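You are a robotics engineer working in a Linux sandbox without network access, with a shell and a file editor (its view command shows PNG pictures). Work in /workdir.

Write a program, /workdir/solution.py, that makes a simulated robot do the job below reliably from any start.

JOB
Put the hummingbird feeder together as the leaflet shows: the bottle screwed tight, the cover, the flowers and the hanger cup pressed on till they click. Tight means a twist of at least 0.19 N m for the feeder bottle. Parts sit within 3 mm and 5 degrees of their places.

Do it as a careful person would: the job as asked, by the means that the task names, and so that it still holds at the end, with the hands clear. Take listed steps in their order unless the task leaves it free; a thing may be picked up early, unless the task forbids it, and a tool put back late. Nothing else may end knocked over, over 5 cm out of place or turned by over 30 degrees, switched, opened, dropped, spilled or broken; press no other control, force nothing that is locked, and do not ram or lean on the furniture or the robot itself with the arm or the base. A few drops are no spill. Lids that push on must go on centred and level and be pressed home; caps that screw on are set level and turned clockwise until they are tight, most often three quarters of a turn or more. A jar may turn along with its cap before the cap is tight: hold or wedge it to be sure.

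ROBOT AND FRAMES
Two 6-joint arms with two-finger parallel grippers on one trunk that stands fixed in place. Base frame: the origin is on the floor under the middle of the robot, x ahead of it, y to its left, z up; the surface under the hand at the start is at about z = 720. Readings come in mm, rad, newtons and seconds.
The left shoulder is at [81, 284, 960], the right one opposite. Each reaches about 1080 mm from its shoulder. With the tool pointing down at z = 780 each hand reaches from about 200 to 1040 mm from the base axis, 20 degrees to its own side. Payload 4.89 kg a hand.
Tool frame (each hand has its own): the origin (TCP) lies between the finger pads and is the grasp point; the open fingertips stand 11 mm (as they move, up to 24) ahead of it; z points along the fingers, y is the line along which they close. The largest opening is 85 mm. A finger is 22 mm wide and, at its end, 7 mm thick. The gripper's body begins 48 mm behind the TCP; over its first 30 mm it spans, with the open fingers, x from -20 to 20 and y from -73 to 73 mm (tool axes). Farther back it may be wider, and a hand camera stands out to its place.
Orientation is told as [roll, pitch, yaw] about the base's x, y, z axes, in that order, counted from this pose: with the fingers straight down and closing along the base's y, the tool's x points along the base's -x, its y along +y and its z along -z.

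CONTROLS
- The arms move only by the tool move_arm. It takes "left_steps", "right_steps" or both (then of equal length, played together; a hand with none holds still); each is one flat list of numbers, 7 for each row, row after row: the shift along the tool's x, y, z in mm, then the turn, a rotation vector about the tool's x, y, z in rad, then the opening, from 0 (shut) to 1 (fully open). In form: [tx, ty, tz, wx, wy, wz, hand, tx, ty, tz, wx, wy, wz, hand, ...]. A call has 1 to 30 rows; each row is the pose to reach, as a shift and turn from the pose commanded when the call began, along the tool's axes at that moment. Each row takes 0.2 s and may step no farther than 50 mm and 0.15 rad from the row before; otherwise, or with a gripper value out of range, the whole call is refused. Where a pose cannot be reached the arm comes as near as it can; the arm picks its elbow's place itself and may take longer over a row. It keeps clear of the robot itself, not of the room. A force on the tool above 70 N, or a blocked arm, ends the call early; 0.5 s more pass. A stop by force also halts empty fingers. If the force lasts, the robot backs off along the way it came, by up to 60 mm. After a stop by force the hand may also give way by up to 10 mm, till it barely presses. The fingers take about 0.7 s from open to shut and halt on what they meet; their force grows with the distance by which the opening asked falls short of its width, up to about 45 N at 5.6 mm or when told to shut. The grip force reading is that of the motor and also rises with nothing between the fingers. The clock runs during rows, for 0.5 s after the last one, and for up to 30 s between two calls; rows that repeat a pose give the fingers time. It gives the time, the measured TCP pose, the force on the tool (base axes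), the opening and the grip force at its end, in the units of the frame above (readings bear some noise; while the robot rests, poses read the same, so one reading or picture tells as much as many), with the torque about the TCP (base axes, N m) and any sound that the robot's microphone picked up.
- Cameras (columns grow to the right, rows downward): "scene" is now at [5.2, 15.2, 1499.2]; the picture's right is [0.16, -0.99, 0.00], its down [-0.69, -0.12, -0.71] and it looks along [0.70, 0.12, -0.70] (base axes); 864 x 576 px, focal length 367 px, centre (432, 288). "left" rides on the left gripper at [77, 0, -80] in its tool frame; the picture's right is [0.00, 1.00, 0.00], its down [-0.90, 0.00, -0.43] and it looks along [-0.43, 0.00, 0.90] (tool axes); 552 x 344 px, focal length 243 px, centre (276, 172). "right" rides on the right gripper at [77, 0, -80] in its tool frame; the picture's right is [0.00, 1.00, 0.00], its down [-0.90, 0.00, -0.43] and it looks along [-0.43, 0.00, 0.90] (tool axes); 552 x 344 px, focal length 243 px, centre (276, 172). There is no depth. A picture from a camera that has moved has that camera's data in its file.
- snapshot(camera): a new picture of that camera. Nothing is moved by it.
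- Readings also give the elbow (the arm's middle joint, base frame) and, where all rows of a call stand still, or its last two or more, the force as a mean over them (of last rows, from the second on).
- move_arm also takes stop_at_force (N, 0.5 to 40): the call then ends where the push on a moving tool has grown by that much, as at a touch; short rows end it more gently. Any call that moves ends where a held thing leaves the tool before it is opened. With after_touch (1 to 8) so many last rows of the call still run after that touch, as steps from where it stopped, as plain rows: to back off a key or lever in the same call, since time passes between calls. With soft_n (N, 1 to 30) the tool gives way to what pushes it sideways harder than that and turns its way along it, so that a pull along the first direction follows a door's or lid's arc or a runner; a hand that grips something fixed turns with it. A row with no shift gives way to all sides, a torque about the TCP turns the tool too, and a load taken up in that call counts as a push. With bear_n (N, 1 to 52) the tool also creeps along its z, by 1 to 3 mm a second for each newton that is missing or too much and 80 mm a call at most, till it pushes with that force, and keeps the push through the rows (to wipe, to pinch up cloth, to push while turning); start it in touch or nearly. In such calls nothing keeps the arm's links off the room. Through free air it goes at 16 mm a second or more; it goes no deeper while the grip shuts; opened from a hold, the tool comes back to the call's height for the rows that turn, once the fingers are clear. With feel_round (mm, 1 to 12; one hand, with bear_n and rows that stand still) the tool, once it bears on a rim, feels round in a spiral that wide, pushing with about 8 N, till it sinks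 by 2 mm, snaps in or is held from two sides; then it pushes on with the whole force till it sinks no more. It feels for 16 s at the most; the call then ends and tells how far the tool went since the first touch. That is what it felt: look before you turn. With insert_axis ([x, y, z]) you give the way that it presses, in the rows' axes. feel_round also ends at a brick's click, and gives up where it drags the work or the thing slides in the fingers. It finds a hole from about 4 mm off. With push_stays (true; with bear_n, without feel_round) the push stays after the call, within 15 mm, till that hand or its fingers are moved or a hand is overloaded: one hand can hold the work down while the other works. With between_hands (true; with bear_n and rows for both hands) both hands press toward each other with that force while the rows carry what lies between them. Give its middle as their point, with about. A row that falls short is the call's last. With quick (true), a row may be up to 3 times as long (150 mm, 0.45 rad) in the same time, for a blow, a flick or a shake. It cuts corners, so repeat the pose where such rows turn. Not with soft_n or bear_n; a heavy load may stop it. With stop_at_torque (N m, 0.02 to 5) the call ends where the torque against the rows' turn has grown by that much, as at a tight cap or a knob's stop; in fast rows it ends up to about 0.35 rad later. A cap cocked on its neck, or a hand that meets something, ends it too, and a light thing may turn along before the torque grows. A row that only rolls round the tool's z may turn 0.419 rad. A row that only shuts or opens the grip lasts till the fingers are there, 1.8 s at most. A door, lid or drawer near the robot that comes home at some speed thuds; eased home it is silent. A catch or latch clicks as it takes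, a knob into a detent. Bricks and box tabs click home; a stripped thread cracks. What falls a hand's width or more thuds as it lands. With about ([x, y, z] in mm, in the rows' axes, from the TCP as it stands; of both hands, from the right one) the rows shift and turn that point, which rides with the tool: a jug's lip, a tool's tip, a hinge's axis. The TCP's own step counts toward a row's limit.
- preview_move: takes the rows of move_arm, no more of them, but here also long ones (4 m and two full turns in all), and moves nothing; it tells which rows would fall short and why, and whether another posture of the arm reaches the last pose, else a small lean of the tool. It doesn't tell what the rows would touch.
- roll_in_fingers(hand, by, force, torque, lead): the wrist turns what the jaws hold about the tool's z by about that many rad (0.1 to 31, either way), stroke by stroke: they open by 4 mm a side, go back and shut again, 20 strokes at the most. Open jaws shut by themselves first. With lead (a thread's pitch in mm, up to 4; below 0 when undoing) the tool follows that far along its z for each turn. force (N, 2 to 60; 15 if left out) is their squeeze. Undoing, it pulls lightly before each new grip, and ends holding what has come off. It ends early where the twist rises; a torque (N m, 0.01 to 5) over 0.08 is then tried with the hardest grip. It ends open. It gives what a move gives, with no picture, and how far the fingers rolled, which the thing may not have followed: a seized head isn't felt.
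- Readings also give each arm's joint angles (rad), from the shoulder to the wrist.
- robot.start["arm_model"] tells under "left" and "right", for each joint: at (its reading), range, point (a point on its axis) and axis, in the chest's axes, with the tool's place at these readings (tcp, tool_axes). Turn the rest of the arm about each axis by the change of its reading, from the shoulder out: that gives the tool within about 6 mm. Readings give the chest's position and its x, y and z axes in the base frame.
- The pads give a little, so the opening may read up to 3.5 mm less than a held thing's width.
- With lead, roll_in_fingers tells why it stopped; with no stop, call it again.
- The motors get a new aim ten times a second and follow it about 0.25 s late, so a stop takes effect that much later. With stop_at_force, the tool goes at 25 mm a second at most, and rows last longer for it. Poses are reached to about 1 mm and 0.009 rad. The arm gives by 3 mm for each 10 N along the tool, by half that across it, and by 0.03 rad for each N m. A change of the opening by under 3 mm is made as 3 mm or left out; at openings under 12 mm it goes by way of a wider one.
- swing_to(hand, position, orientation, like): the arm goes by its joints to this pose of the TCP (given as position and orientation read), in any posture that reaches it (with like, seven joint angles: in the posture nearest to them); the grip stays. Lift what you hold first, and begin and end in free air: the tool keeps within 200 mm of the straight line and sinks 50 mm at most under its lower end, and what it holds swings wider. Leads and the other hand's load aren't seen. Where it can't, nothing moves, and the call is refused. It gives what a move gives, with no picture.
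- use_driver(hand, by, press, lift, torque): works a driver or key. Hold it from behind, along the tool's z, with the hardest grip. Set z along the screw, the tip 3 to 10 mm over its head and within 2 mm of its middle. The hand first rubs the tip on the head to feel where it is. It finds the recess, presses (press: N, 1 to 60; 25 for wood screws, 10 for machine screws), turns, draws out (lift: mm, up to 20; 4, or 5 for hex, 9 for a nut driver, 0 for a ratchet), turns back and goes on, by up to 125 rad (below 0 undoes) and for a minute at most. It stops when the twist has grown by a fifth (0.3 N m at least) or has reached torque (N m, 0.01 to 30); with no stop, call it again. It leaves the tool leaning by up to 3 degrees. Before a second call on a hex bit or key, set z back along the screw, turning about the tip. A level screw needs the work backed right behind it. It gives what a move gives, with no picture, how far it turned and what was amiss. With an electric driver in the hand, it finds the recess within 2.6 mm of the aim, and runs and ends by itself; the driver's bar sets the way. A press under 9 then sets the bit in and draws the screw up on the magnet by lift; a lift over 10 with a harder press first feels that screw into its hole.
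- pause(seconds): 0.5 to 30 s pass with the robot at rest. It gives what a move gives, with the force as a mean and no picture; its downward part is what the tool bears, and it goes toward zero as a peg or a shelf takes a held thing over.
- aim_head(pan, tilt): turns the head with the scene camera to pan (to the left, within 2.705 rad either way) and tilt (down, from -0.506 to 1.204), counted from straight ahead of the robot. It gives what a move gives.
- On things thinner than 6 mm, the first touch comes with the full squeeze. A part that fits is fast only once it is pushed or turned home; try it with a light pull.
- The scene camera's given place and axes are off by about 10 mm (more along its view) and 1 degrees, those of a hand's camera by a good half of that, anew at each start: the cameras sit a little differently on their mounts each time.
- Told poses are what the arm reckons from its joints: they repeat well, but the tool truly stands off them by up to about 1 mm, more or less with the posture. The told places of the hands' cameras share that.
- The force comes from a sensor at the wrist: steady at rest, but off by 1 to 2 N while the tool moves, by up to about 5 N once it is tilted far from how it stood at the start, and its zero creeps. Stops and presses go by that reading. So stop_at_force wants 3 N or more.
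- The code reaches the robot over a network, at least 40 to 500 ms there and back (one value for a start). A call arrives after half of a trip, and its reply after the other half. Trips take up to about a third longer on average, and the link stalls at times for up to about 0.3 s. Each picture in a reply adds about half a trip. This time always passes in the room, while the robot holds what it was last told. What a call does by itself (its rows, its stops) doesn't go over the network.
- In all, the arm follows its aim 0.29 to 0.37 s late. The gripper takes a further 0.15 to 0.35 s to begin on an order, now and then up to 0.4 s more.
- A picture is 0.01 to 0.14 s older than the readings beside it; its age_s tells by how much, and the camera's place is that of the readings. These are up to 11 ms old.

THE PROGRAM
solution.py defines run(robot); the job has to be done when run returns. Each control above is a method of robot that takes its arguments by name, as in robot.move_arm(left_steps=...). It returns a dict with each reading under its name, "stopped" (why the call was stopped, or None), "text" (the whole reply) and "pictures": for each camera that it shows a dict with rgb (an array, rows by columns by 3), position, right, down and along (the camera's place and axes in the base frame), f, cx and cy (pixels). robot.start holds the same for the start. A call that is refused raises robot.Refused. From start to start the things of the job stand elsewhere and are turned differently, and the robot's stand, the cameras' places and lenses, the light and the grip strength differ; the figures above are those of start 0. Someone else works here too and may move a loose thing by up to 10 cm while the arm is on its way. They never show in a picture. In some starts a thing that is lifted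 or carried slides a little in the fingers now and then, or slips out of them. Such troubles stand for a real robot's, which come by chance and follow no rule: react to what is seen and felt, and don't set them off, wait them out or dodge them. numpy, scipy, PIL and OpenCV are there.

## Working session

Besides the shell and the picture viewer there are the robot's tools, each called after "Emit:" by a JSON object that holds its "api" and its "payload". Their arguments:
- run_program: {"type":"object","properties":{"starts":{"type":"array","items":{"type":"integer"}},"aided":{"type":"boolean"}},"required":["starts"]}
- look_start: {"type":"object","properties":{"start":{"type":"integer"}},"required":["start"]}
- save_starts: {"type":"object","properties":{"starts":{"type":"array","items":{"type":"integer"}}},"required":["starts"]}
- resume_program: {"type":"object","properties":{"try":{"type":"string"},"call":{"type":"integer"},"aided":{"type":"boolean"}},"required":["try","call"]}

Start 0 reads:
clock: 0.0
left_position: [588.8, 366.1, 971.2]
left_orientation: [0.0, 0.0, 0.0]
left_contact_force: [0.0, 0.0, 0.0]
left_torque: [0.0, 0.0, 0.0]
left_finger_gap: 85.2
left_grip_force: 0.1
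left_joint angles: [-0.154, 0.141, 0.0, 1.871, 2.014, 1.571, -0.154]
left_elbow: [120.0, 422.1, 1380.9]
right_position: [646.7, -290.8, 1060.8]
right_orientation: [0.0, -0.001, -0.002]
right_contact_force: [0.0, 0.0, 0.0]
right_torque: [0.0, 0.0, 0.0]
right_finger_gap: 85.2
right_grip_force: 0.1
right_joint angles: [-0.009, 0.237, 0.0, 1.513, 1.752, 1.571, -0.007]
right_elbow: [160.1, -414.0, 1372.9]
chest position: [-0.0, 0.1, 960.0]
chest axes: [[1.0, -0.0002, 0.0], [0.0002, 1.0, 0.0], [0.0, 0.0, 1.0]]
head pan, tilt: [0.166, 0.777]
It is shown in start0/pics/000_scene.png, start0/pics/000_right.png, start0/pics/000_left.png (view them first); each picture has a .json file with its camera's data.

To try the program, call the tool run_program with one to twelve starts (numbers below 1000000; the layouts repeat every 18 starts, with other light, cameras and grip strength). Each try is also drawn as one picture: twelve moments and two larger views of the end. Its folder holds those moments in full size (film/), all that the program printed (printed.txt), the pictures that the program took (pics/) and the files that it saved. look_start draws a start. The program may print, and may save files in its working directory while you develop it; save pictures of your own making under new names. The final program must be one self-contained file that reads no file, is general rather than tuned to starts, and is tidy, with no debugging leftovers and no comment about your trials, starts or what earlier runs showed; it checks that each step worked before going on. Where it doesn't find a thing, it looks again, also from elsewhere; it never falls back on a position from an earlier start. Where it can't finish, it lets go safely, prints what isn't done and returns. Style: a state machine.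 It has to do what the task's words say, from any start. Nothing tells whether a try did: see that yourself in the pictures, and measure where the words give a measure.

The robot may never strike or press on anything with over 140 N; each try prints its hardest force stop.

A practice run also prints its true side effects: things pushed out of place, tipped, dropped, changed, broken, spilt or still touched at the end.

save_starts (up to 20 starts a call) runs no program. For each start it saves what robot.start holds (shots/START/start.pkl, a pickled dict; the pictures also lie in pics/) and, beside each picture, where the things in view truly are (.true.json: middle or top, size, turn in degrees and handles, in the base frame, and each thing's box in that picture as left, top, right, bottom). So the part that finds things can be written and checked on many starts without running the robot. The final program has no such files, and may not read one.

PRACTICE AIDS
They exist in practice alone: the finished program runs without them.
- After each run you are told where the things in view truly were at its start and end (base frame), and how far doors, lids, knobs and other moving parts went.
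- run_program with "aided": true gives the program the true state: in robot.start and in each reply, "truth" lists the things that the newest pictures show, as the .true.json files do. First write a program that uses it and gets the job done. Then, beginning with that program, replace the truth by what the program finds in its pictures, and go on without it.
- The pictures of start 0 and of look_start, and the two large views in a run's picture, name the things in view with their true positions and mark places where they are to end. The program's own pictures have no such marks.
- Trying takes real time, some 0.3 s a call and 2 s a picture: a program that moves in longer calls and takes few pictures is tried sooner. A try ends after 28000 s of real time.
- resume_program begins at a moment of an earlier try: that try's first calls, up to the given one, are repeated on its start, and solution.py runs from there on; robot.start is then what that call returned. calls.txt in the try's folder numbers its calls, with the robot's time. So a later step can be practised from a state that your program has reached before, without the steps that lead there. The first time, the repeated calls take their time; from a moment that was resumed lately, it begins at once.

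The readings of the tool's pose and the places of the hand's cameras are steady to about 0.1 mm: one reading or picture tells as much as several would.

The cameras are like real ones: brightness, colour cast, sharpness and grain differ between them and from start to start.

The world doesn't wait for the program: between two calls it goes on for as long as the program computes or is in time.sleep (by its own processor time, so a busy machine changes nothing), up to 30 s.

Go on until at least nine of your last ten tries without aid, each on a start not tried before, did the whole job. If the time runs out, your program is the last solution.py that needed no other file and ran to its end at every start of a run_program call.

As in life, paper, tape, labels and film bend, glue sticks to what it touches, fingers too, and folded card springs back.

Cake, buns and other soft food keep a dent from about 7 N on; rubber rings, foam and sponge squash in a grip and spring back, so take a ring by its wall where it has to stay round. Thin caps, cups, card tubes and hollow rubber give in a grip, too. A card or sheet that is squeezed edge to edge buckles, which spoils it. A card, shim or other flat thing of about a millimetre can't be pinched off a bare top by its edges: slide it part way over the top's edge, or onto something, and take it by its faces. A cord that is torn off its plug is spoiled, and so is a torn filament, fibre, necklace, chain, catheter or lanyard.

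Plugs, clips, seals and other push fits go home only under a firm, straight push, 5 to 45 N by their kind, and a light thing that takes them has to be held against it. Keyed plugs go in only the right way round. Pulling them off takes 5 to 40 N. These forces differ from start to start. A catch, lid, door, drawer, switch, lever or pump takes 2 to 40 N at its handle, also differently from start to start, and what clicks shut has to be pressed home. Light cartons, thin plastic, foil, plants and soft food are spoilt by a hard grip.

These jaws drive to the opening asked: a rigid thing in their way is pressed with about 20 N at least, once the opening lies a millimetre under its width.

```bash
cd /workdir; ls -laR . | head -100; nproc; free -g; python3 -c "import cv2, numpy, scipy; print(cv2.__version__, numpy.__version__, scipy.__version__)"; python3 --version
```

```text
.:
total 16
drwxr-xr-x  4 agent agent 4096 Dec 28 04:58 .
drwxr-xr-x 22 root  root  4096 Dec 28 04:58 ..
drwxr-xr-x  2 agent agent 4096 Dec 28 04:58 pics
drwxr-xr-x  3 agent agent 4096 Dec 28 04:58 start0

./pics:
total 8
drwxr-xr-x 2 agent agent 4096 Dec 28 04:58 .
drwxr-xr-x 4 agent agent 4096 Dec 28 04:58 ..

./start0:
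total 12
drwxr-xr-x 3 agent agent 4096 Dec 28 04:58 .
drwxr-xr-x 4 agent agent 4096 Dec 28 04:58 ..
drwxr-xr-x 2 agent agent 4096 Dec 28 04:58 pics

./start0/pics:
total 1348
drwxr-xr-x 2 agent agent   4096 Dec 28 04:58 .
drwxr-xr-x 3 agent agent   4096 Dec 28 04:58 ..
-rw-r--r-- 1 agent agent    190 Jan  1  1970 000_left.json
-rw-r--r-- 1 agent agent 276207 Jan  1  1970 000_left.png
-rw-r--r-- 1 agent agent    193 Jan  1  1970 000_right.json
-rw-r--r-- 1 agent agent 247835 Jan  1  1970 000_right.png
-rw-r--r-- 1 agent agent    193 Jan  1  1970 000_scene.json
-rw-r--r-- 1 agent agent 830432 Jan  1  1970 000_scene.png
2
               total        used        free      shared  buff/cache   available
Mem:               3           0           3           0           0           3
Swap:              0           0           0
4.12.0 2.3.5 1.16.1
Python 3.13.15
```

View /workdir/start0/pics/000_scene.png

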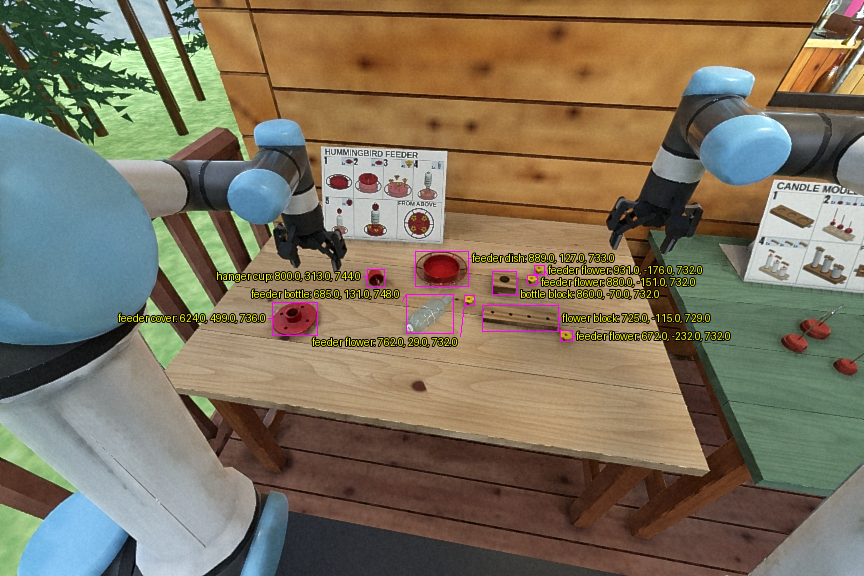

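View /workdir/start0/pics/000_right.png

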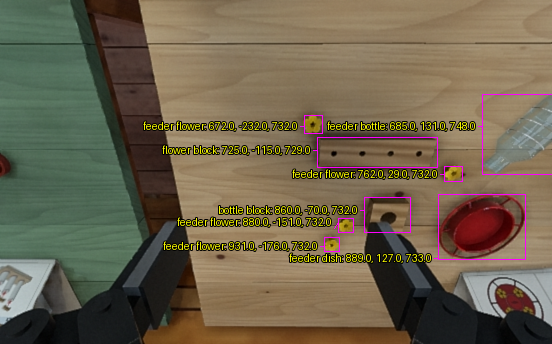

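View /workdir/start0/pics/000_left.png

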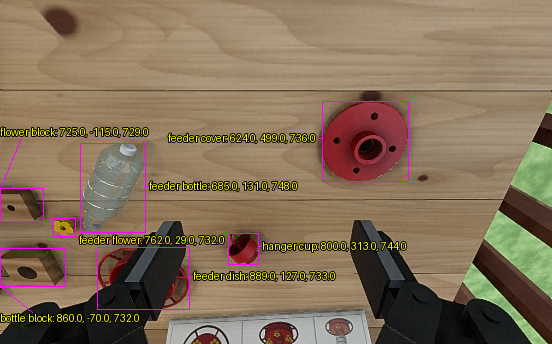

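Emit:
{"api": "save_starts", "payload": {"starts": [0,1,2,3,4,5,6,7,8,9,10,11,12,13,14,15,16,17]}}

```text
shots/0: start.pkl, pics/000_scene.true.json, pics/000_right.true.json, pics/000_left.true.json
shots/1: start.pkl, pics/000_scene.true.json, pics/000_right.true.json, pics/000_left.true.json
shots/2: start.pkl, pics/000_scene.true.json, pics/000_right.true.json, pics/000_left.true.json
shots/3: start.pkl, pics/000_scene.true.json, pics/000_right.true.json, pics/000_left.true.json
shots/4: start.pkl, pics/000_scene.true.json, pics/000_right.true.json, pics/000_left.true.json
shots/5: start.pkl, pics/000_scene.true.json, pics/000_right.true.json, pics/000_left.true.json
shots/6: start.pkl, pics/000_scene.true.json, pics/000_right.true.json, pics/000_left.true.json
shots/7: start.pkl, pics/000_scene.true.json, pics/000_right.true.json, pics/000_left.true.json
shots/8: start.pkl, pics/000_scene.true.json, pics/000_right.true.json, pics/000_left.true.json
shots/9: start.pkl, pics/000_scene.true.json, pics/000_right.true.json, pics/000_left.true.json
shots/10: start.pkl, pics/000_scene.true.json, pics/000_right.true.json, pics/000_left.true.json
shots/11: start.pkl, pics/000_scene.true.json, pics/000_right.true.json, pics/000_left.true.json
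shots/12: start.pkl, pics/000_scene.true.json, pics/000_right.true.json, pics/000_left.true.json
shots/13: start.pkl, pics/000_scene.true.json, pics/000_right.true.json, pics/000_left.true.json
shots/14: start.pkl, pics/000_scene.true.json, pics/000_right.true.json, pics/000_left.true.json
shots/15: start.pkl, pics/000_scene.true.json, pics/000_right.true.json, pics/000_left.true.json
shots/16: start.pkl, pics/000_scene.true.json, pics/000_right.true.json, pics/000_left.true.json
shots/17: start.pkl, pics/000_scene.true.json, pics/000_right.true.json, pics/000_left.true.json
```

```bash
cd /workdir; cat start0/pics/*.json; python3 -c "
from PIL import Image
im=Image.open('start0/pics/000_scene.png'); print(im.size)
im.crop((310,135,460,250)).resize((1200,920),Image.LANCZOS).save('/tmp/leaf.png')"
```

```text
{"position": [511.2, 366.0, 1051.4], "right": [0.0006, 1.0, 0.002], "down": [0.9023, -0.0015, 0.431], "along": [0.431, 0.0015, -0.9023], "f": 243.3, "cx": 276.0, "cy": 172.0, "age_s": 0.032}{"position": [569.8, -291.5, 1139.1], "right": [0.0019, 1.0, 0.0016], "down": [0.9021, -0.0024, 0.4314], "along": [0.4314, 0.0007, -0.9022], "f": 243.3, "cx": 276.0, "cy": 172.0, "age_s": 0.02}{"position": [5.2, 15.2, 1499.2], "right": [0.1644, -0.9864, 0.0], "down": [-0.6913, -0.1152, -0.7133], "along": [0.7036, 0.1173, -0.7008], "f": 366.6, "cx": 432.0, "cy": 288.0, "age_s": 0.031}(864, 576)
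```

View /tmp/leaf.png

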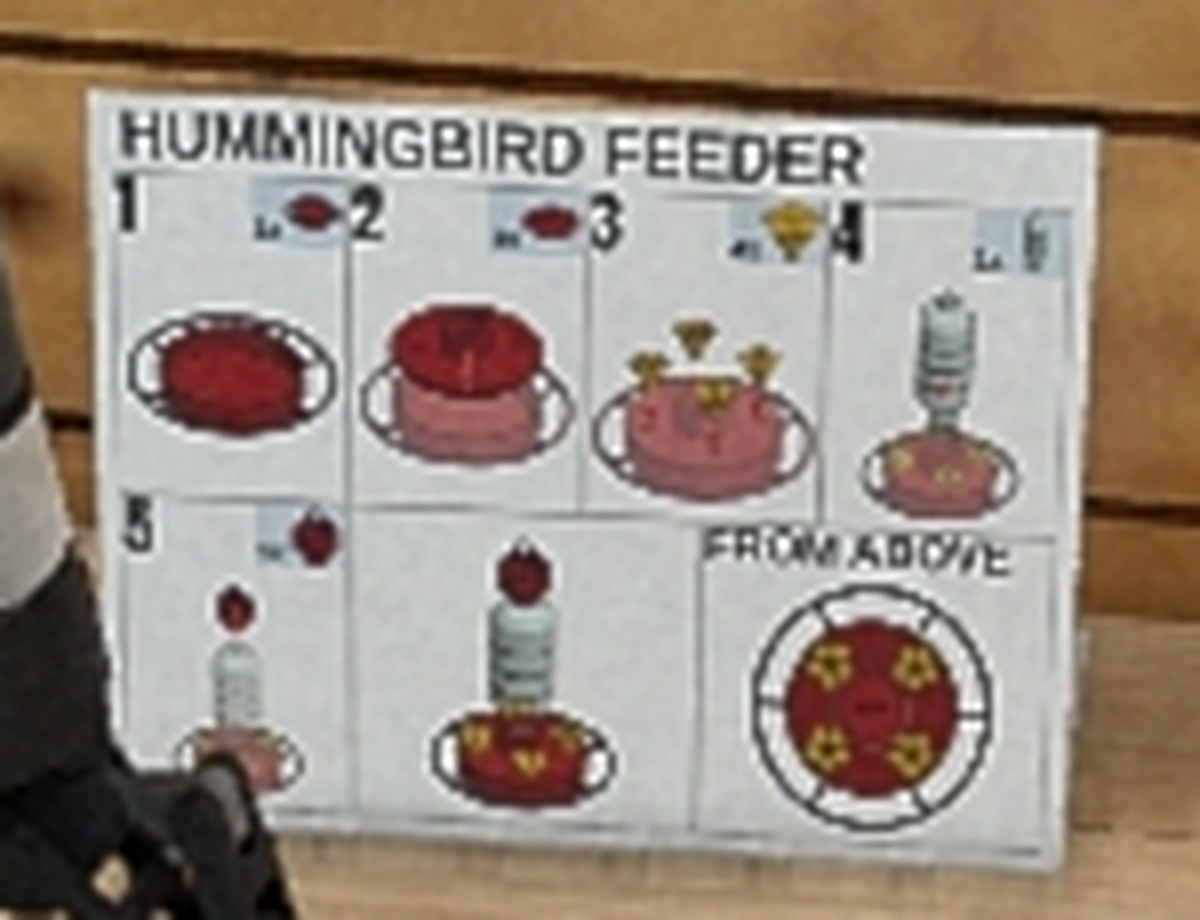

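```bash
cd /workdir; ls shots/0 shots/0/pics; cat shots/0/pics/000_scene.true.json; echo; python3 -c "
import pickle
s=pickle.load(open('shots/0/start.pkl','rb'))
for k,v in s.items():
    if k=='pictures':
        for c,p in v.items(): print(c,{a:(b.shape if a=='rgb' else b) for a,b in p.items()})
    else: print(k,':',v)
"
```

```text
shots/0:
pics
start.pkl

shots/0/pics:
000_left.json
000_left.png
000_left.true.json
000_right.json
000_right.png
000_right.true.json
000_scene.json
000_scene.png
000_scene.true.json
{"time_s": 0.0, "things": [{"name": "feeder dish", "centre": [889.0, 127.0, 733.0], "size": [167.0, 166.0, 26.0], "yaw": -84.0, "tilt": 0, "foot_top_z": [720.0, 746.0], "box": [415, 251, 468, 286]}, {"name": "feeder cover", "centre": [624.0, 499.0, 736.0], "size": [118.0, 118.0, 33.0], "yaw": 126.0, "tilt": 0, "foot_top_z": [720.0, 753.0], "box": [272, 302, 317, 335]}, {"name": "feeder flower", "centre": [762.0, 29.0, 732.0], "size": [30.0, 28.0, 24.0], "yaw": 82.0, "tilt": 0, "foot_top_z": [720.0, 744.0], "box": [464, 295, 474, 305]}, {"name": "feeder flower", "centre": [931.0, -176.0, 732.0], "size": [30.0, 28.0, 24.0], "yaw": 179.0, "tilt": 0, "foot_top_z": [720.0, 744.0], "box": [534, 265, 544, 274]}, {"name": "feeder flower", "centre": [880.0, -151.0, 732.0], "size": [30.0, 28.0, 24.0], "yaw": -11.0, "tilt": 0, "foot_top_z": [720.0, 744.0], "box": [527, 275, 537, 284]}, {"name": "feeder flower", "centre": [672.0, -232.0, 732.0], "size": [30.0, 28.0, 24.0], "yaw": 130.0, "tilt": 0, "foot_top_z": [720.0, 744.0], "box": [560, 330, 572, 341]}, {"name": "feeder bottle", "centre": [685.0, 131.0, 748.0], "size": [56.0, 56.0, 160.0], "yaw": -125.0, "tilt": 90, "foot_top_z": [716.0, 780.0], "box": [406, 294, 453, 333]}, {"name": "hanger cup", "centre": [800.0, 313.0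, 744.0], "size": [48.0, 48.0, 59.0], "yaw": -146.0, "tilt": 92, "foot_top_z": [719.0, 768.0], "box": [367, 269, 384, 286]}, {"name": "flower block", "centre": [725.0, -115.0, 729.0], "size": [200.0, 50.0, 18.0], "yaw": -90.0, "tilt": 0, "foot_top_z": [720.0, 738.0], "box": [482, 305, 558, 331]}, {"name": "bottle block", "centre": [860.0, -70.0, 732.0], "size": [70.0, 70.0, 24.0], "yaw": -90.0, "tilt": 0, "foot_top_z": [720.0, 744.0], "box": [492, 271, 516, 294]}]}
stopped : None
text : clock: 0.0
left_position: [588.8, 366.1, 971.2]
left_orientation: [0.0, 0.0, 0.0]
left_contact_force: [0.0, 0.0, 0.0]
left_torque: [0.0, 0.0, 0.0]
left_finger_gap: 85.2
left_grip_force: 0.1
left_joint angles: [-0.154, 0.141, 0.0, 1.871, 2.014, 1.571, -0.154]
left_elbow: [120.0, 422.1, 1380.9]
right_position: [646.7, -290.8, 1060.8]
right_orientation: [0.0, -0.001, -0.002]
right_contact_force: [0.0, 0.0, 0.0]
right_torque: [0.0, 0.0, 0.0]
right_finger_gap: 85.2
right_grip_force: 0.1
right_joint angles: [-0.009, 0.237, 0.0, 1.513, 1.752, 1.571, -0.007]
right_elbow: [160.1, -414.0, 1372.9]
chest position: [-0.0, 0.1, 960.0]
chest axes: [[1.0, -0.0002, 0.0], [0.0002, 1.0, 0.0], [0.0, 0.0, 1.0]]
head pan, tilt: [0.166, 0.777]
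clock : 0.0
left_position : [588.8, 366.1, 971.2]
left_orientation : [0.0, 0.0, 0.0]
left_contact_force : [0.0, 0.0, 0.0]
left_torque : [0.0, 0.0, 0.0]
left_finger_gap : 85.2
left_grip_force : 0.1
left_joint angles : [-0.154, 0.141, 0.0, 1.871, 2.014, 1.571, -0.154]
left_elbow : [120.0, 422.1, 1380.9]
right_position : [646.7, -290.8, 1060.8]
right_orientation : [0.0, -0.001, -0.002]
right_contact_force : [0.0, 0.0, 0.0]
right_torque : [0.0, 0.0, 0.0]
right_finger_gap : 85.2
right_grip_force : 0.1
right_joint angles : [-0.009, 0.237, 0.0, 1.513, 1.752, 1.571, -0.007]
right_elbow : [160.1, -414.0, 1372.9]
chest position : [-0.0, 0.1, 960.0]
chest axes : [[1.0, -0.0002, 0.0], [0.0002, 1.0, 0.0], [0.0, 0.0, 1.0]]
head pan, tilt : [0.166, 0.777]
scene {'position': array([   5.2,   15.2, 1499.2]), 'right': array([ 0.1644, -0.9864,  0.    ]), 'down': array([-0.6913, -0.1152, -0.7133]), 'along': array([ 0.7036,  0.1173, -0.7008]), 'f': 366.6, 'cx': 432.0, 'cy': 288.0, 'age_s': 0.031, 'rgb': (576, 864, 3)}
right {'position': array([ 569.8, -291.5, 1139.1]), 'right': array([0.0019, 1.    , 0.0016]), 'down': array([ 0.9021, -0.0024,  0.4314]), 'along': array([ 4.314e-01,  7.000e-04, -9.022e-01]), 'f': 243.3, 'cx': 276.0, 'cy': 172.0, 'age_s': 0.02, 'rgb': (344, 552, 3)}
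left {'position': array([ 511.2,  366. , 1051.4]), 'right': array([6.e-04, 1.e+00, 2.e-03]), 'down': array([ 0.9023, -0.0015,  0.431 ]), 'along': array([ 0.431 ,  0.0015, -0.9023]), 'f': 243.3, 'cx': 276.0, 'cy': 172.0, 'age_s': 0.032, 'rgb': (344, 552, 3)}
arm_model : {'left': {'at': [-0.15341, 0.14155, 0.0, 1.87152, 2.01341, 1.57097, -0.15359], 'range': [[-2.96706, 2.96706], [-1.65806, 1.95477], [0.0, 0.0], [0.03491, 2.86234], [-1.15192, 4.76475], [-2.96706, 2.96706], [-3.05433, 3.05433]], 'point': [[60.0, 420.0, 0.0], [81.1, 283.6, 0.0], [81.1, 283.6, 0.0], [120.3, 422.2, 420.8], [470.4, 476.4, 253.0], [489.8, 350.9, 253.0], [588.7, 366.2, 153.0]], 'axis': [[0.0, 0.0, -1.0], [-0.1529, 0.9882, 0.0], [0.0, 0.0, 0.0], [-0.1529, 0.9882, 0.0], [0.1529, -0.9882, 0.0], [0.9882, 0.1529, 0.0004], [-0.0004, -0.0002, 1.0]], 'slides': [False, False, False, False, False, False, False], 'tcp': [588.7, 366.2, 11.0], 'tool_axes': [[-1.0, 0.0001, -0.0004], [0.0001, 1.0, 0.0002], [0.0004, 0.0002, -1.0]]}, 'right': {'at': [-0.00785, 0.23702, 0.0, 1.51407, 1.75196, 1.57097, -0.00628], 'range': [[-2.96706, 2.96706], [-1.65806, 1.95477], [0.0, 0.0], [0.03491, 2.86234], [-1.15192, 4.76475], [-2.96706, 2.96706], [-3.05433, 3.05433]], 'point': [[60.0, -420.0, 0.0], [61.1, -282.0, 0.0], [61.1, -282.0, 0.0], [159.8, -413.8, 413.1], [545.5, -416.9, 342.9], [546.5, -289.9, 342.9], [646.6, -290.7, 243.0]], 'axis': [[0.0, 0.0, 1.0], [0.0079, 1.0, 0.0], [0.0, 0.0, 0.0], [0.0079, 1.0, 0.0], [-0.0079, -1.0, 0.0], [-1.0, 0.0079, -0.001], [0.001, -0.0002, -1.0]], 'slides': [False, False, False, False, False, False, False], 'tcp': [646.7, -290.7, 100.9], 'tool_axes': [[-1.0, 0.0017, -0.001], [0.0017, 1.0, -0.0002], [0.001, -0.0002, -1.0]]}}
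```

```bash
cd /workdir; python3 -c "
from PIL import Image
for g in range(3):
    W=Image.new('RGB',(864*2,576*3))
    for i in range(6):
        W.paste(Image.open(f'shots/{g*6+i}/pics/000_scene.png'),((i%2)*864,(i//2)*576))
    W.save(f'/tmp/m{g}.png')
"
```

```text
(no output)
```

View /tmp/m0.png

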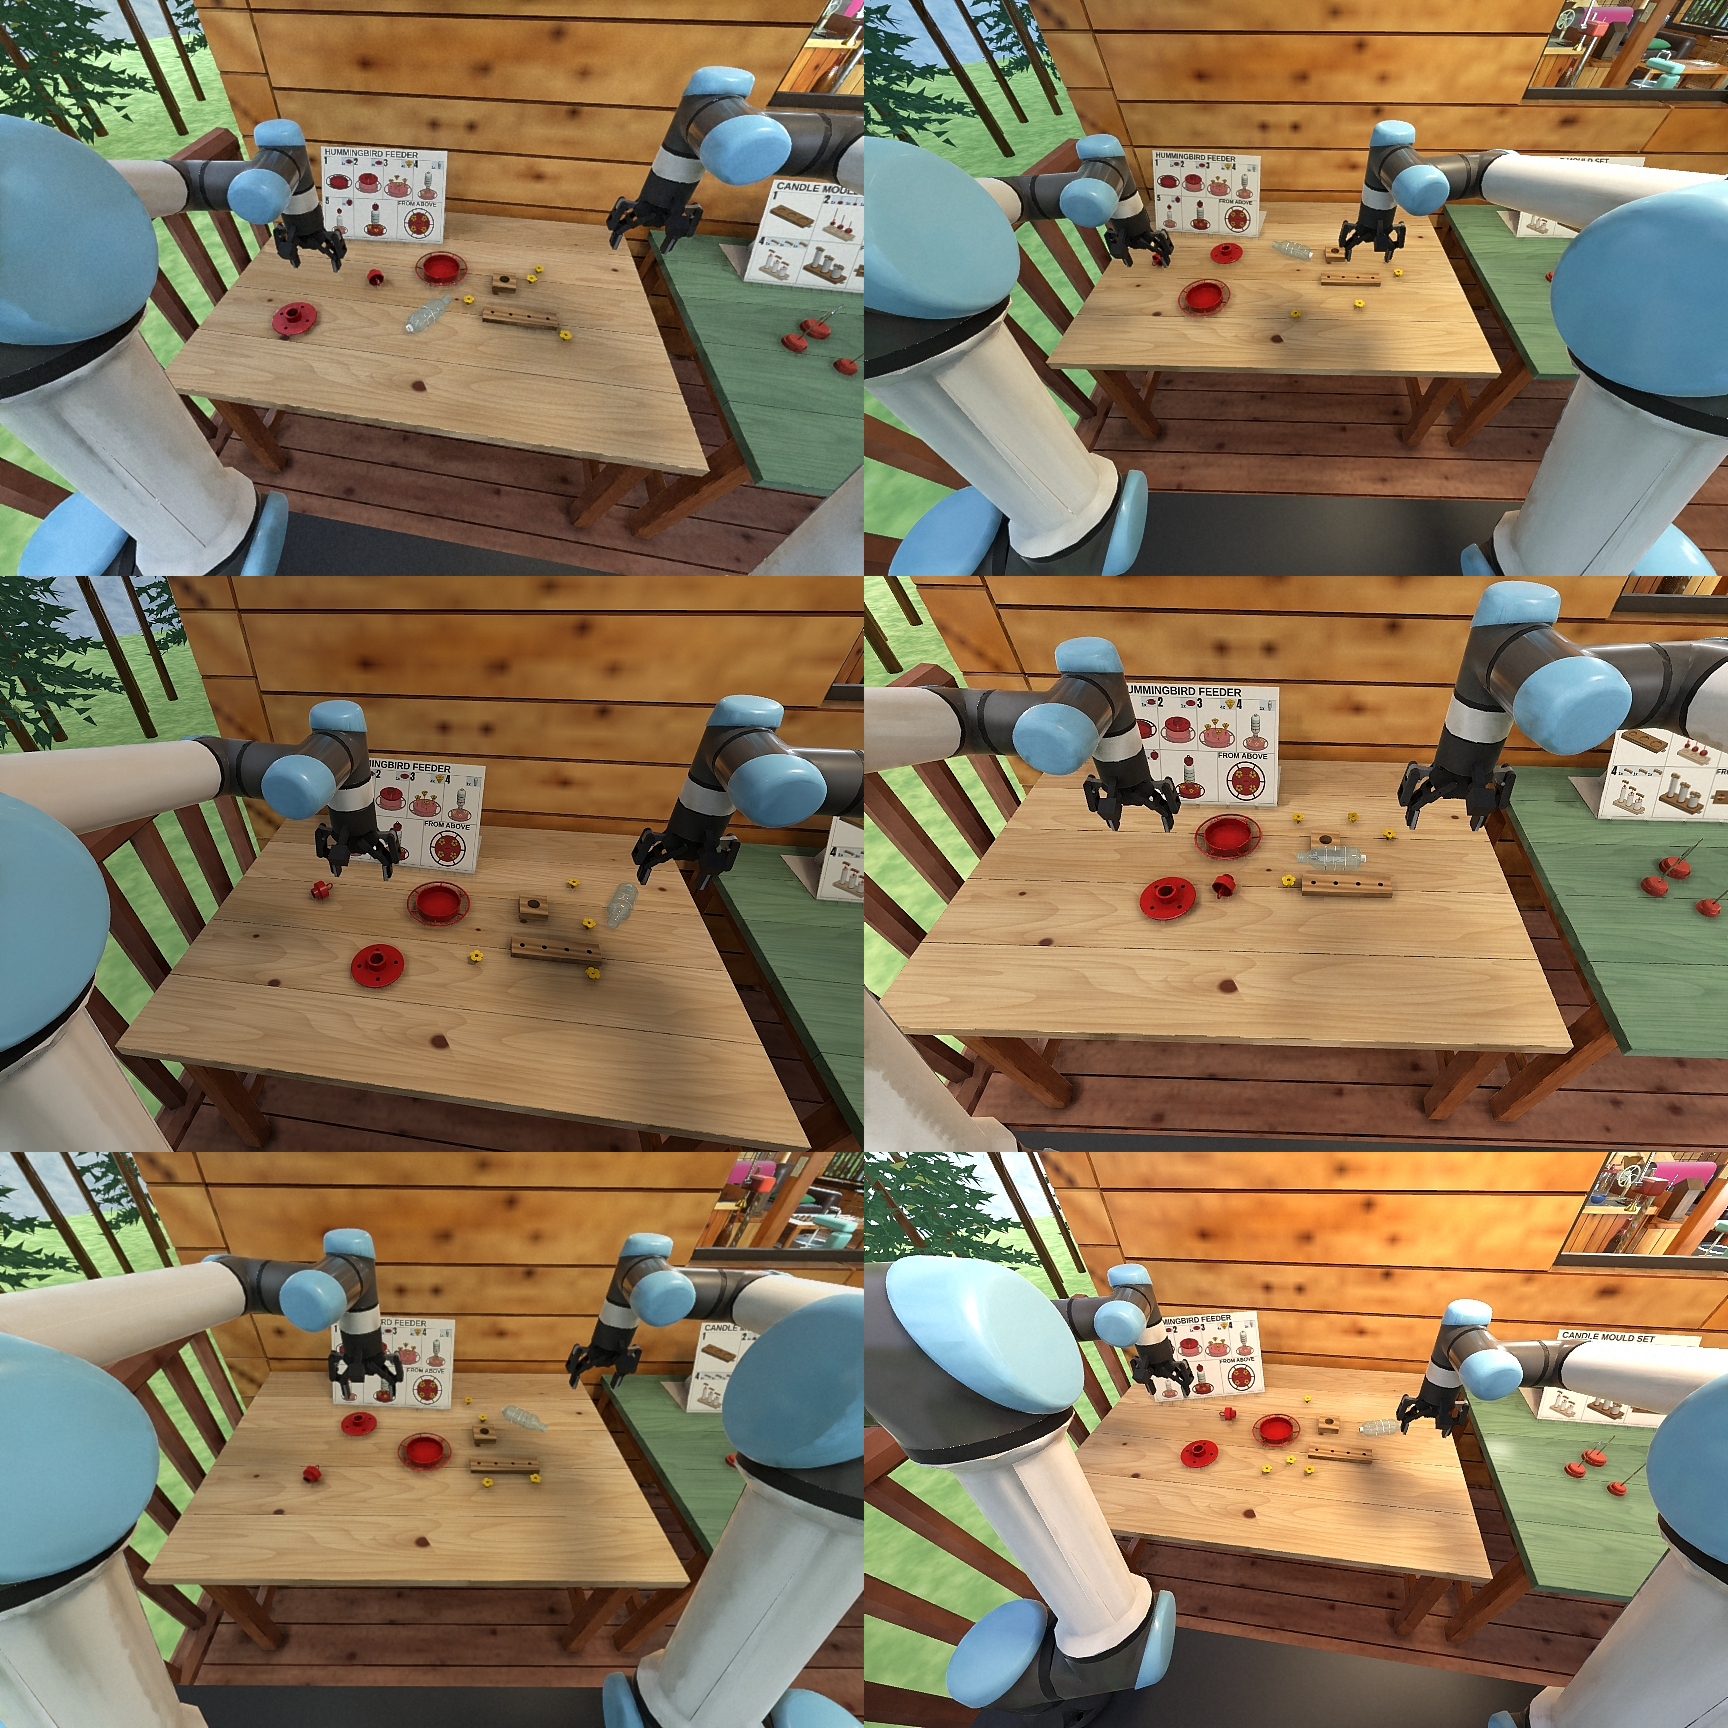

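```bash
cd /workdir; python3 -c "
import json,pickle
for s in range(18):
    T={}
    L=[]
    for c in ['scene','left','right']:
        for t in json.load(open(f'shots/{s}/pics/000_{c}.true.json'))['things']:
            k=(t['name'],tuple(t['centre']))
            if k not in T: T[k]=t
    st=pickle.load(open(f'shots/{s}/start.pkl','rb'))
    print('---',s,st['left_position'],st['right_position'],st['head pan, tilt'],st['chest position'])
    for k,t in T.items():
        print('  ',t['name'][-8:],[int(x) for x in t['centre']],[int(x) for x in t['size']],int(t['yaw']),t['tilt'],[int(x) for x in t['foot_top_z']])
"
```

```text
--- 0 [588.8, 366.1, 971.2] [646.7, -290.8, 1060.8] [0.166, 0.777] [-0.0, 0.1, 960.0]
   der dish [889, 127, 733] [167, 166, 26] -84 0 [720, 746]
   er cover [624, 499, 736] [118, 118, 33] 126 0 [720, 753]
   r flower [762, 29, 732] [30, 28, 24] 82 0 [720, 744]
   r flower [931, -176, 732] [30, 28, 24] 179 0 [720, 744]
   r flower [880, -151, 732] [30, 28, 24] -11 0 [720, 744]
   r flower [672, -232, 732] [30, 28, 24] 130 0 [720, 744]
   r bottle [685, 131, 748] [56, 56, 160] -125 90 [716, 780]
   nger cup [800, 313, 744] [48, 48, 59] -146 92 [719, 768]
   er block [725, -115, 729] [200, 50, 18] -90 0 [720, 738]
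   le block [860, -70, 732] [70, 70, 24] -90 0 [720, 744]
--- 1 [620.0, 386.8, 968.0] [620.2, -156.0, 997.9] [0.028, 0.794] [0.2, -0.1, 960.3]
   der dish [723, 312, 733] [167, 166, 26] -47 0 [720, 746]
   er cover [956, 282, 736] [118, 118, 33] 78 0 [720, 753]
   r flower [657, 18, 732] [30, 28, 24] 119 0 [720, 744]
   r flower [852, -332, 732] [30, 28, 24] 161 0 [720, 744]
   r flower [703, -181, 732] [30, 28, 24] 139 0 [720, 744]
   r flower [926, -310, 732] [30, 28, 24] -144 0 [720, 744]
   r bottle [957, 37, 748] [56, 56, 160] -23 90 [716, 780]
   nger cup [891, 513, 744] [48, 48, 59] 153 92 [719, 768]
   er block [825, -165, 729] [200, 50, 18] -90 0 [720, 738]
   le block [960, -120, 732] [70, 70, 24] -90 0 [720, 744]
--- 2 [572.3, 231.5, 1011.8] [604.0, -306.7, 1024.2] [0.157, 0.689] [-0.0, 0.1, 960.0]
   der dish [791, 122, 733] [167, 166, 26] -118 0 [720, 746]
   er cover [582, 233, 736] [118, 118, 33] 150 0 [720, 753]
   r flower [627, 13, 732] [30, 28, 24] -56 0 [720, 744]
   r flower [912, -231, 732] [30, 28, 24] -18 0 [720, 744]
   r flower [763, -251, 732] [30, 28, 24] -86 0 [720, 744]
   r flower [613, -239, 732] [30, 28, 24] -41 0 [720, 744]
   r bottle [833, -338, 748] [56, 56, 160] 65 90 [716, 780]
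   nger cup [796, 435, 744] [48, 48, 59] -42 92 [719, 768]
   er block [675, -165, 729] [200, 50, 18] -90 0 [720, 738]
   le block [810, -120, 732] [70, 70, 24] -90 0 [720, 744]
--- 3 [596.1, 270.0, 970.6] [516.8, -216.7, 1061.3] [0.026, 0.808] [0.1, 0.0, 960.0]
   der dish [822, 170, 733] [167, 166, 26] 30 0 [720, 746]
   er cover [627, 278, 736] [118, 118, 33] 4 0 [720, 753]
   r flower [905, -144, 732] [30, 28, 24] 136 0 [720, 744]
   r flower [896, -1, 732] [30, 28, 24] -67 0 [720, 744]
   r flower [677, 16, 732] [30, 28, 24] 159 0 [720, 744]
   r flower [841, -229, 732] [30, 28, 24] 47 0 [720, 744]
   r bottle [744, -81, 748] [56, 56, 160] 1 90 [716, 780]
   nger cup [647, 158, 744] [48, 48, 59] 165 92 [719, 768]
   er block [675, -115, 729] [200, 50, 18] -90 0 [720, 738]
--- 4 [626.4, 132.8, 1057.9] [692.1, -369.5, 1042.7] [-0.012, 0.754] [0.0, 0.1, 960.1]
   der dish [775, 20, 733] [167, 166, 26] -109 0 [720, 746]
   er cover [911, 243, 736] [118, 118, 33] 166 0 [720, 753]
   r flower [1030, -131, 732] [30, 28, 24] -121 0 [720, 744]
   r flower [650, -157, 732] [30, 28, 24] -179 0 [720, 744]
   r flower [934, -173, 732] [30, 28, 24] -112 0 [720, 744]
   r flower [665, -294, 732] [30, 28, 24] 77 0 [720, 744]
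   r bottle [918, -307, 748] [56, 56, 160] 142 90 [716, 780]
   nger cup [678, 334, 744] [48, 48, 59] -18 92 [719, 768]
   er block [725, -215, 729] [200, 50, 18] -90 0 [720, 738]
   le block [860, -170, 732] [70, 70, 24] -90 0 [720, 744]
--- 5 [644.5, 447.6, 990.1] [607.1, -201.5, 962.2] [0.147, 0.785] [-0.0, 0.2, 960.1]
   der dish [803, 206, 733] [167, 166, 26] -91 0 [720, 746]
   er cover [669, 433, 736] [118, 118, 33] -47 0 [720, 753]
   r flower [624, 202, 732] [30, 28, 24] 90 0 [720, 744]
   r flower [984, 120, 732] [30, 28, 24] -40 0 [720, 744]
   r flower [638, 73, 732] [30, 28, 24] 48 0 [720, 744]
   r flower [670, 135, 732] [30, 28, 24] -133 0 [720, 744]
   r bottle [847, -151, 748] [56, 56, 160] -164 90 [716, 780]
   nger cup [854, 394, 744] [48, 48, 59] 95 92 [719, 768]
   er block [725, -15, 729] [200, 50, 18] -90 0 [720, 738]
   le block [860, 30, 732] [70, 70, 24] -90 0 [720, 744]
--- 6 [630.8, 460.9, 1051.0] [535.5, -165.8, 1020.4] [0.145, 0.836] [-0.1, -0.0, 960.0]
   der dish [615, 234, 733] [167, 166, 26] 123 0 [720, 746]
   er cover [840, 360, 736] [118, 118, 33] 81 0 [720, 753]
   r flower [890, 86, 732] [30, 28, 24] -163 0 [720, 744]
   r flower [795, -217, 732] [30, 28, 24] 119 0 [720, 744]
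   r flower [882, 143, 732] [30, 28, 24] 129 0 [720, 744]
   r flower [650, -118, 732] [30, 28, 24] -126 0 [720, 744]
   r bottle [943, -50, 748] [56, 56, 160] 53 90 [716, 780]
   nger cup [797, 185, 744] [48, 48, 59] 109 92 [719, 768]
   er block [676, -154, 729] [200, 50, 18] -107 0 [720, 738]
   le block [810, -70, 732] [70, 70, 24] -90 0 [720, 744]
--- 7 [575.3, 462.7, 991.2] [538.2, -156.0, 1066.0] [0.279, 0.785] [0.0, 0.2, 959.9]
   der dish [715, 197, 733] [167, 166, 26] 88 0 [720, 746]
   er cover [737, 383, 736] [118, 118, 33] 30 0 [720, 753]
   r flower [864, 276, 732] [30, 28, 24] 54 0 [720, 744]
   r flower [786, 57, 732] [30, 28, 24] 145 0 [720, 744]
   r flower [672, -41, 729] [30, 28, 24] -28 62 [710, 747]
   r flower [796, -141, 732] [30, 28, 24] -63 0 [720, 744]
   r bottle [958, 153, 748] [56, 56, 160] -63 90 [716, 780]
   nger cup [701, 607, 744] [48, 48, 59] -135 92 [719, 768]
   er block [716, -45, 729] [200, 50, 18] -93 0 [720, 738]
--- 8 [560.9, 401.7, 995.2] [558.3, -53.4, 1021.6] [0.154, 0.775] [0.1, -0.1, 959.9]
   der dish [678, 305, 733] [167, 166, 26] 107 0 [720, 746]
   er cover [910, 396, 736] [118, 118, 33] 71 0 [720, 753]
   r flower [883, 41, 732] [30, 28, 24] 91 0 [720, 744]
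   r flower [739, -87, 732] [30, 28, 24] 47 0 [720, 744]
   r flower [1022, 233, 732] [30, 28, 24] 122 0 [720, 744]
   r flower [886, -94, 732] [30, 28, 24] 55 0 [720, 744]
   r bottle [737, 33, 748] [56, 56, 160] 11 90 [716, 780]
   nger cup [855, 532, 744] [48, 48, 59] -114 92 [719, 768]
   er block [825, -15, 729] [200, 50, 18] -90 0 [720, 738]
--- 9 [681.3, 283.1, 1021.4] [621.2, -262.9, 1031.5] [0.168, 0.808] [0.0, 0.1, 960.0]
   der dish [845, 159, 733] [167, 166, 26] -80 0 [720, 746]
   er cover [851, 348, 736] [118, 118, 33] -92 0 [720, 753]
   r flower [659, 111, 732] [30, 28, 24] -91 0 [720, 744]
   r flower [630, 60, 732] [30, 28, 24] 135 0 [720, 744]
   r flower [864, -193, 732] [30, 28, 24] 96 0 [720, 744]
   r flower [599, -71, 732] [30, 28, 24] 35 0 [720, 744]
   r bottle [801, -92, 748] [56, 56, 160] 17 90 [716, 780]
   nger cup [702, 512, 744] [48, 48, 59] 172 92 [719, 768]
   er block [725, -65, 729] [200, 50, 18] -90 0 [720, 738]
--- 10 [698.2, 286.2, 1009.7] [724.2, -355.4, 1004.6] [0.148, 0.806] [-0.1, -0.0, 959.9]
   der dish [807, 234, 733] [167, 166, 26] -168 0 [720, 746]
   er cover [627, 523, 736] [118, 118, 33] -162 0 [720, 753]
   r flower [805, 21, 732] [30, 28, 24] 83 0 [720, 744]
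   r flower [650, -203, 732] [30, 28, 24] -35 0 [720, 744]
   r flower [889, -174, 732] [30, 28, 24] 147 0 [720, 744]
   r flower [650, -19, 732] [30, 28, 24] 138 0 [720, 744]
   r bottle [736, -269, 749] [56, 56, 160] -158 93 [706, 792]
   nger cup [624, 274, 744] [48, 48, 59] -100 92 [719, 768]
   er block [725, -115, 729] [200, 50, 18] -90 0 [720, 738]
   leaflet [1046, 349, 853] [420, 193, 265] -96 0 [720, 985]
   le block [860, -70, 732] [70, 70, 24] -90 0 [720, 744]
--- 11 [576.8, 286.7, 1028.8] [528.8, -185.1, 1057.1] [-0.089, 0.663] [-0.0, -0.0, 960.0]
   der dish [911, 177, 733] [167, 166, 26] -174 0 [720, 746]
   er cover [890, 401, 736] [118, 118, 33] 111 0 [720, 753]
   r flower [852, -263, 732] [30, 28, 24] -176 0 [720, 744]
   r flower [725, 142, 732] [30, 28, 24] -166 0 [720, 744]
   r flower [962, 13, 732] [30, 28, 24] 45 0 [720, 744]
   r flower [699, -116, 732] [30, 28, 24] 107 0 [720, 744]
   r bottle [693, 19, 748] [56, 56, 160] -100 90 [716, 780]
   nger cup [759, 265, 744] [48, 48, 59] -177 92 [719, 768]
   er block [825, -115, 729] [200, 50, 18] -90 0 [720, 738]
--- 12 [530.3, 181.7, 1038.3] [601.0, -321.9, 1054.7] [0.0, 0.644] [-0.1, 0.1, 960.1]
   der dish [877, 156, 733] [167, 166, 26] 88 0 [720, 746]
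   er cover [937, 390, 736] [118, 118, 33] -160 0 [720, 753]
   r flower [697, -173, 732] [30, 28, 24] -27 0 [720, 744]
   r flower [672, -66, 732] [30, 28, 24] -105 0 [720, 744]
   r flower [884, -206, 732] [30, 28, 24] 124 0 [720, 744]
   r flower [855, -97, 732] [30, 28, 24] -151 0 [720, 744]
   r bottle [1054, -129, 748] [56, 56, 160] 5 90 [716, 780]
   nger cup [840, 550, 744] [48, 48, 59] -150 92 [719, 768]
   er block [775, -65, 729] [200, 50, 18] -90 0 [720, 738]
--- 13 [694.2, 265.4, 980.3] [676.6, -362.6, 1005.3] [0.009, 0.761] [-0.1, -0.1, 960.1]
   der dish [927, 114, 733] [167, 166, 26] -169 0 [720, 746]
   er cover [713, 323, 736] [118, 118, 33] 102 0 [720, 753]
   r flower [743, 76, 732] [30, 28, 24] 13 0 [720, 744]
   r flower [968, -197, 732] [30, 28, 24] 59 0 [720, 744]
   r flower [742, -117, 732] [30, 28, 24] 74 180 [720, 744]
   r flower [789, -12, 732] [30, 28, 24] 94 0 [720, 744]
   r bottle [731, -310, 748] [56, 56, 160] -78 90 [716, 780]
   nger cup [908, 309, 744] [48, 48, 59] 32 92 [719, 768]
   er block [665, -100, 729] [200, 50, 18] -106 0 [720, 738]
--- 14 [597.2, 484.8, 968.7] [661.1, -63.3, 961.7] [0.183, 0.745] [0.1, -0.0, 959.9]
   der dish [783, 223, 733] [167, 166, 26] 72 0 [720, 746]
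   er cover [771, 580, 736] [118, 118, 33] -19 0 [720, 753]
   r flower [727, 402, 732] [30, 28, 24] -167 0 [720, 744]
   r flower [981, 43, 732] [30, 28, 24] 61 0 [720, 744]
   r flower [818, -210, 732] [30, 28, 24] 127 0 [720, 744]
   r flower [690, 29, 732] [30, 28, 24] 78 0 [720, 744]
   r bottle [969, 400, 748] [56, 56, 160] 18 90 [716, 780]
   nger cup [863, 457, 744] [48, 48, 59] 85 92 [719, 768]
   er block [775, -15, 729] [200, 50, 18] -90 0 [720, 738]
   le block [910, 30, 732] [70, 70, 24] -90 0 [720, 744]
--- 15 [573.9, 192.2, 1043.8] [693.6, -390.0, 1063.7] [0.091, 0.84] [-0.1, -0.0, 960.1]
   der dish [881, 47, 733] [167, 166, 26] 101 0 [720, 746]
   er cover [889, 296, 736] [118, 118, 33] 143 0 [720, 753]
   r flower [876, -302, 732] [30, 28, 24] -132 0 [720, 744]
   r flower [560, -274, 732] [30, 28, 24] -75 0 [720, 744]
   r flower [667, 0, 732] [30, 28, 24] 170 0 [720, 744]
   r flower [760, -262, 732] [30, 28, 24] -90 0 [720, 744]
   r bottle [871, -188, 748] [56, 56, 160] 101 90 [716, 780]
   nger cup [541, 284, 744] [48, 48, 59] 95 92 [719, 768]
   er block [725, -165, 729] [200, 50, 18] -90 0 [720, 738]
--- 16 [480.5, 347.1, 977.0] [535.0, -166.4, 1053.9] [0.288, 0.819] [-0.1, -0.0, 959.9]
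   der dish [704, 251, 733] [167, 166, 26] 96 0 [720, 746]
   er cover [747, 497, 736] [118, 118, 33] -91 0 [720, 753]
   r flower [802, 126, 732] [30, 28, 24] -92 0 [720, 744]
   r flower [888, 182, 732] [30, 28, 24] -15 0 [720, 744]
   r flower [660, -60, 732] [30, 28, 24] 146 0 [720, 744]
   r flower [525, 154, 732] [30, 28, 24] -144 0 [720, 744]
   r bottle [1017, 65, 748] [56, 56, 160] 9 90 [716, 780]
   er block [725, -15, 729] [200, 50, 18] -90 0 [720, 738]
--- 17 [568.7, 404.9, 970.3] [529.7, -183.6, 1059.4] [0.255, 0.796] [-0.0, 0.1, 960.1]
   der dish [880, 195, 733] [167, 166, 26] 92 0 [720, 746]
   er cover [751, 414, 736] [118, 118, 33] -47 0 [720, 753]
   r flower [582, 51, 732] [30, 28, 24] -157 0 [720, 744]
   r flower [730, 158, 732] [30, 28, 24] 157 0 [720, 744]
   r flower [724, 30, 732] [30, 28, 24] 168 0 [720, 744]
   r flower [815, 71, 732] [30, 28, 24] -27 0 [720, 744]
   r bottle [991, 15, 748] [56, 56, 160] 5 90 [716, 780]
   nger cup [766, 575, 744] [48, 48, 59] -49 92 [719, 768]
   er block [775, -65, 729] [200, 50, 18] -90 0 [720, 738]
```

```bash
cd /workdir; cat > /tmp/mont.py <<'E'
import pickle,numpy as np,cv2
from PIL import Image
def rect(p,x0=400,x1=1250,y0=-550,y1=800,z=720,s=0.6):
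    xs=np.arange(x1,x0,-1/s); ys=np.arange(y1,y0,-1/s)
    X,Y=np.meshgrid(xs,ys,indexing='ij')
    P=np.stack([X,Y,np.full_like(X,z)],-1)-p['position']
    d=P@p['along']
    u=p['cx']+p['f']*(P@p['right'])/d; v=p['cy']+p['f']*(P@p['down'])/d
    return cv2.remap(p['rgb'],u.astype('f4'),v.astype('f4'),cv2.INTER_CUBIC)
for g in range(3):
    ims=[rect(pickle.load(open(f'shots/{g*6+i}/start.pkl','rb'))['pictures']['scene']) for i in range(6)]
    Image.fromarray(np.vstack([np.hstack(ims[i:i+2]) for i in (0,2,4)])).save(f'/tmp/r{g}.png')
E
python3 /tmp/mont.py
```

```text
(no output)
```

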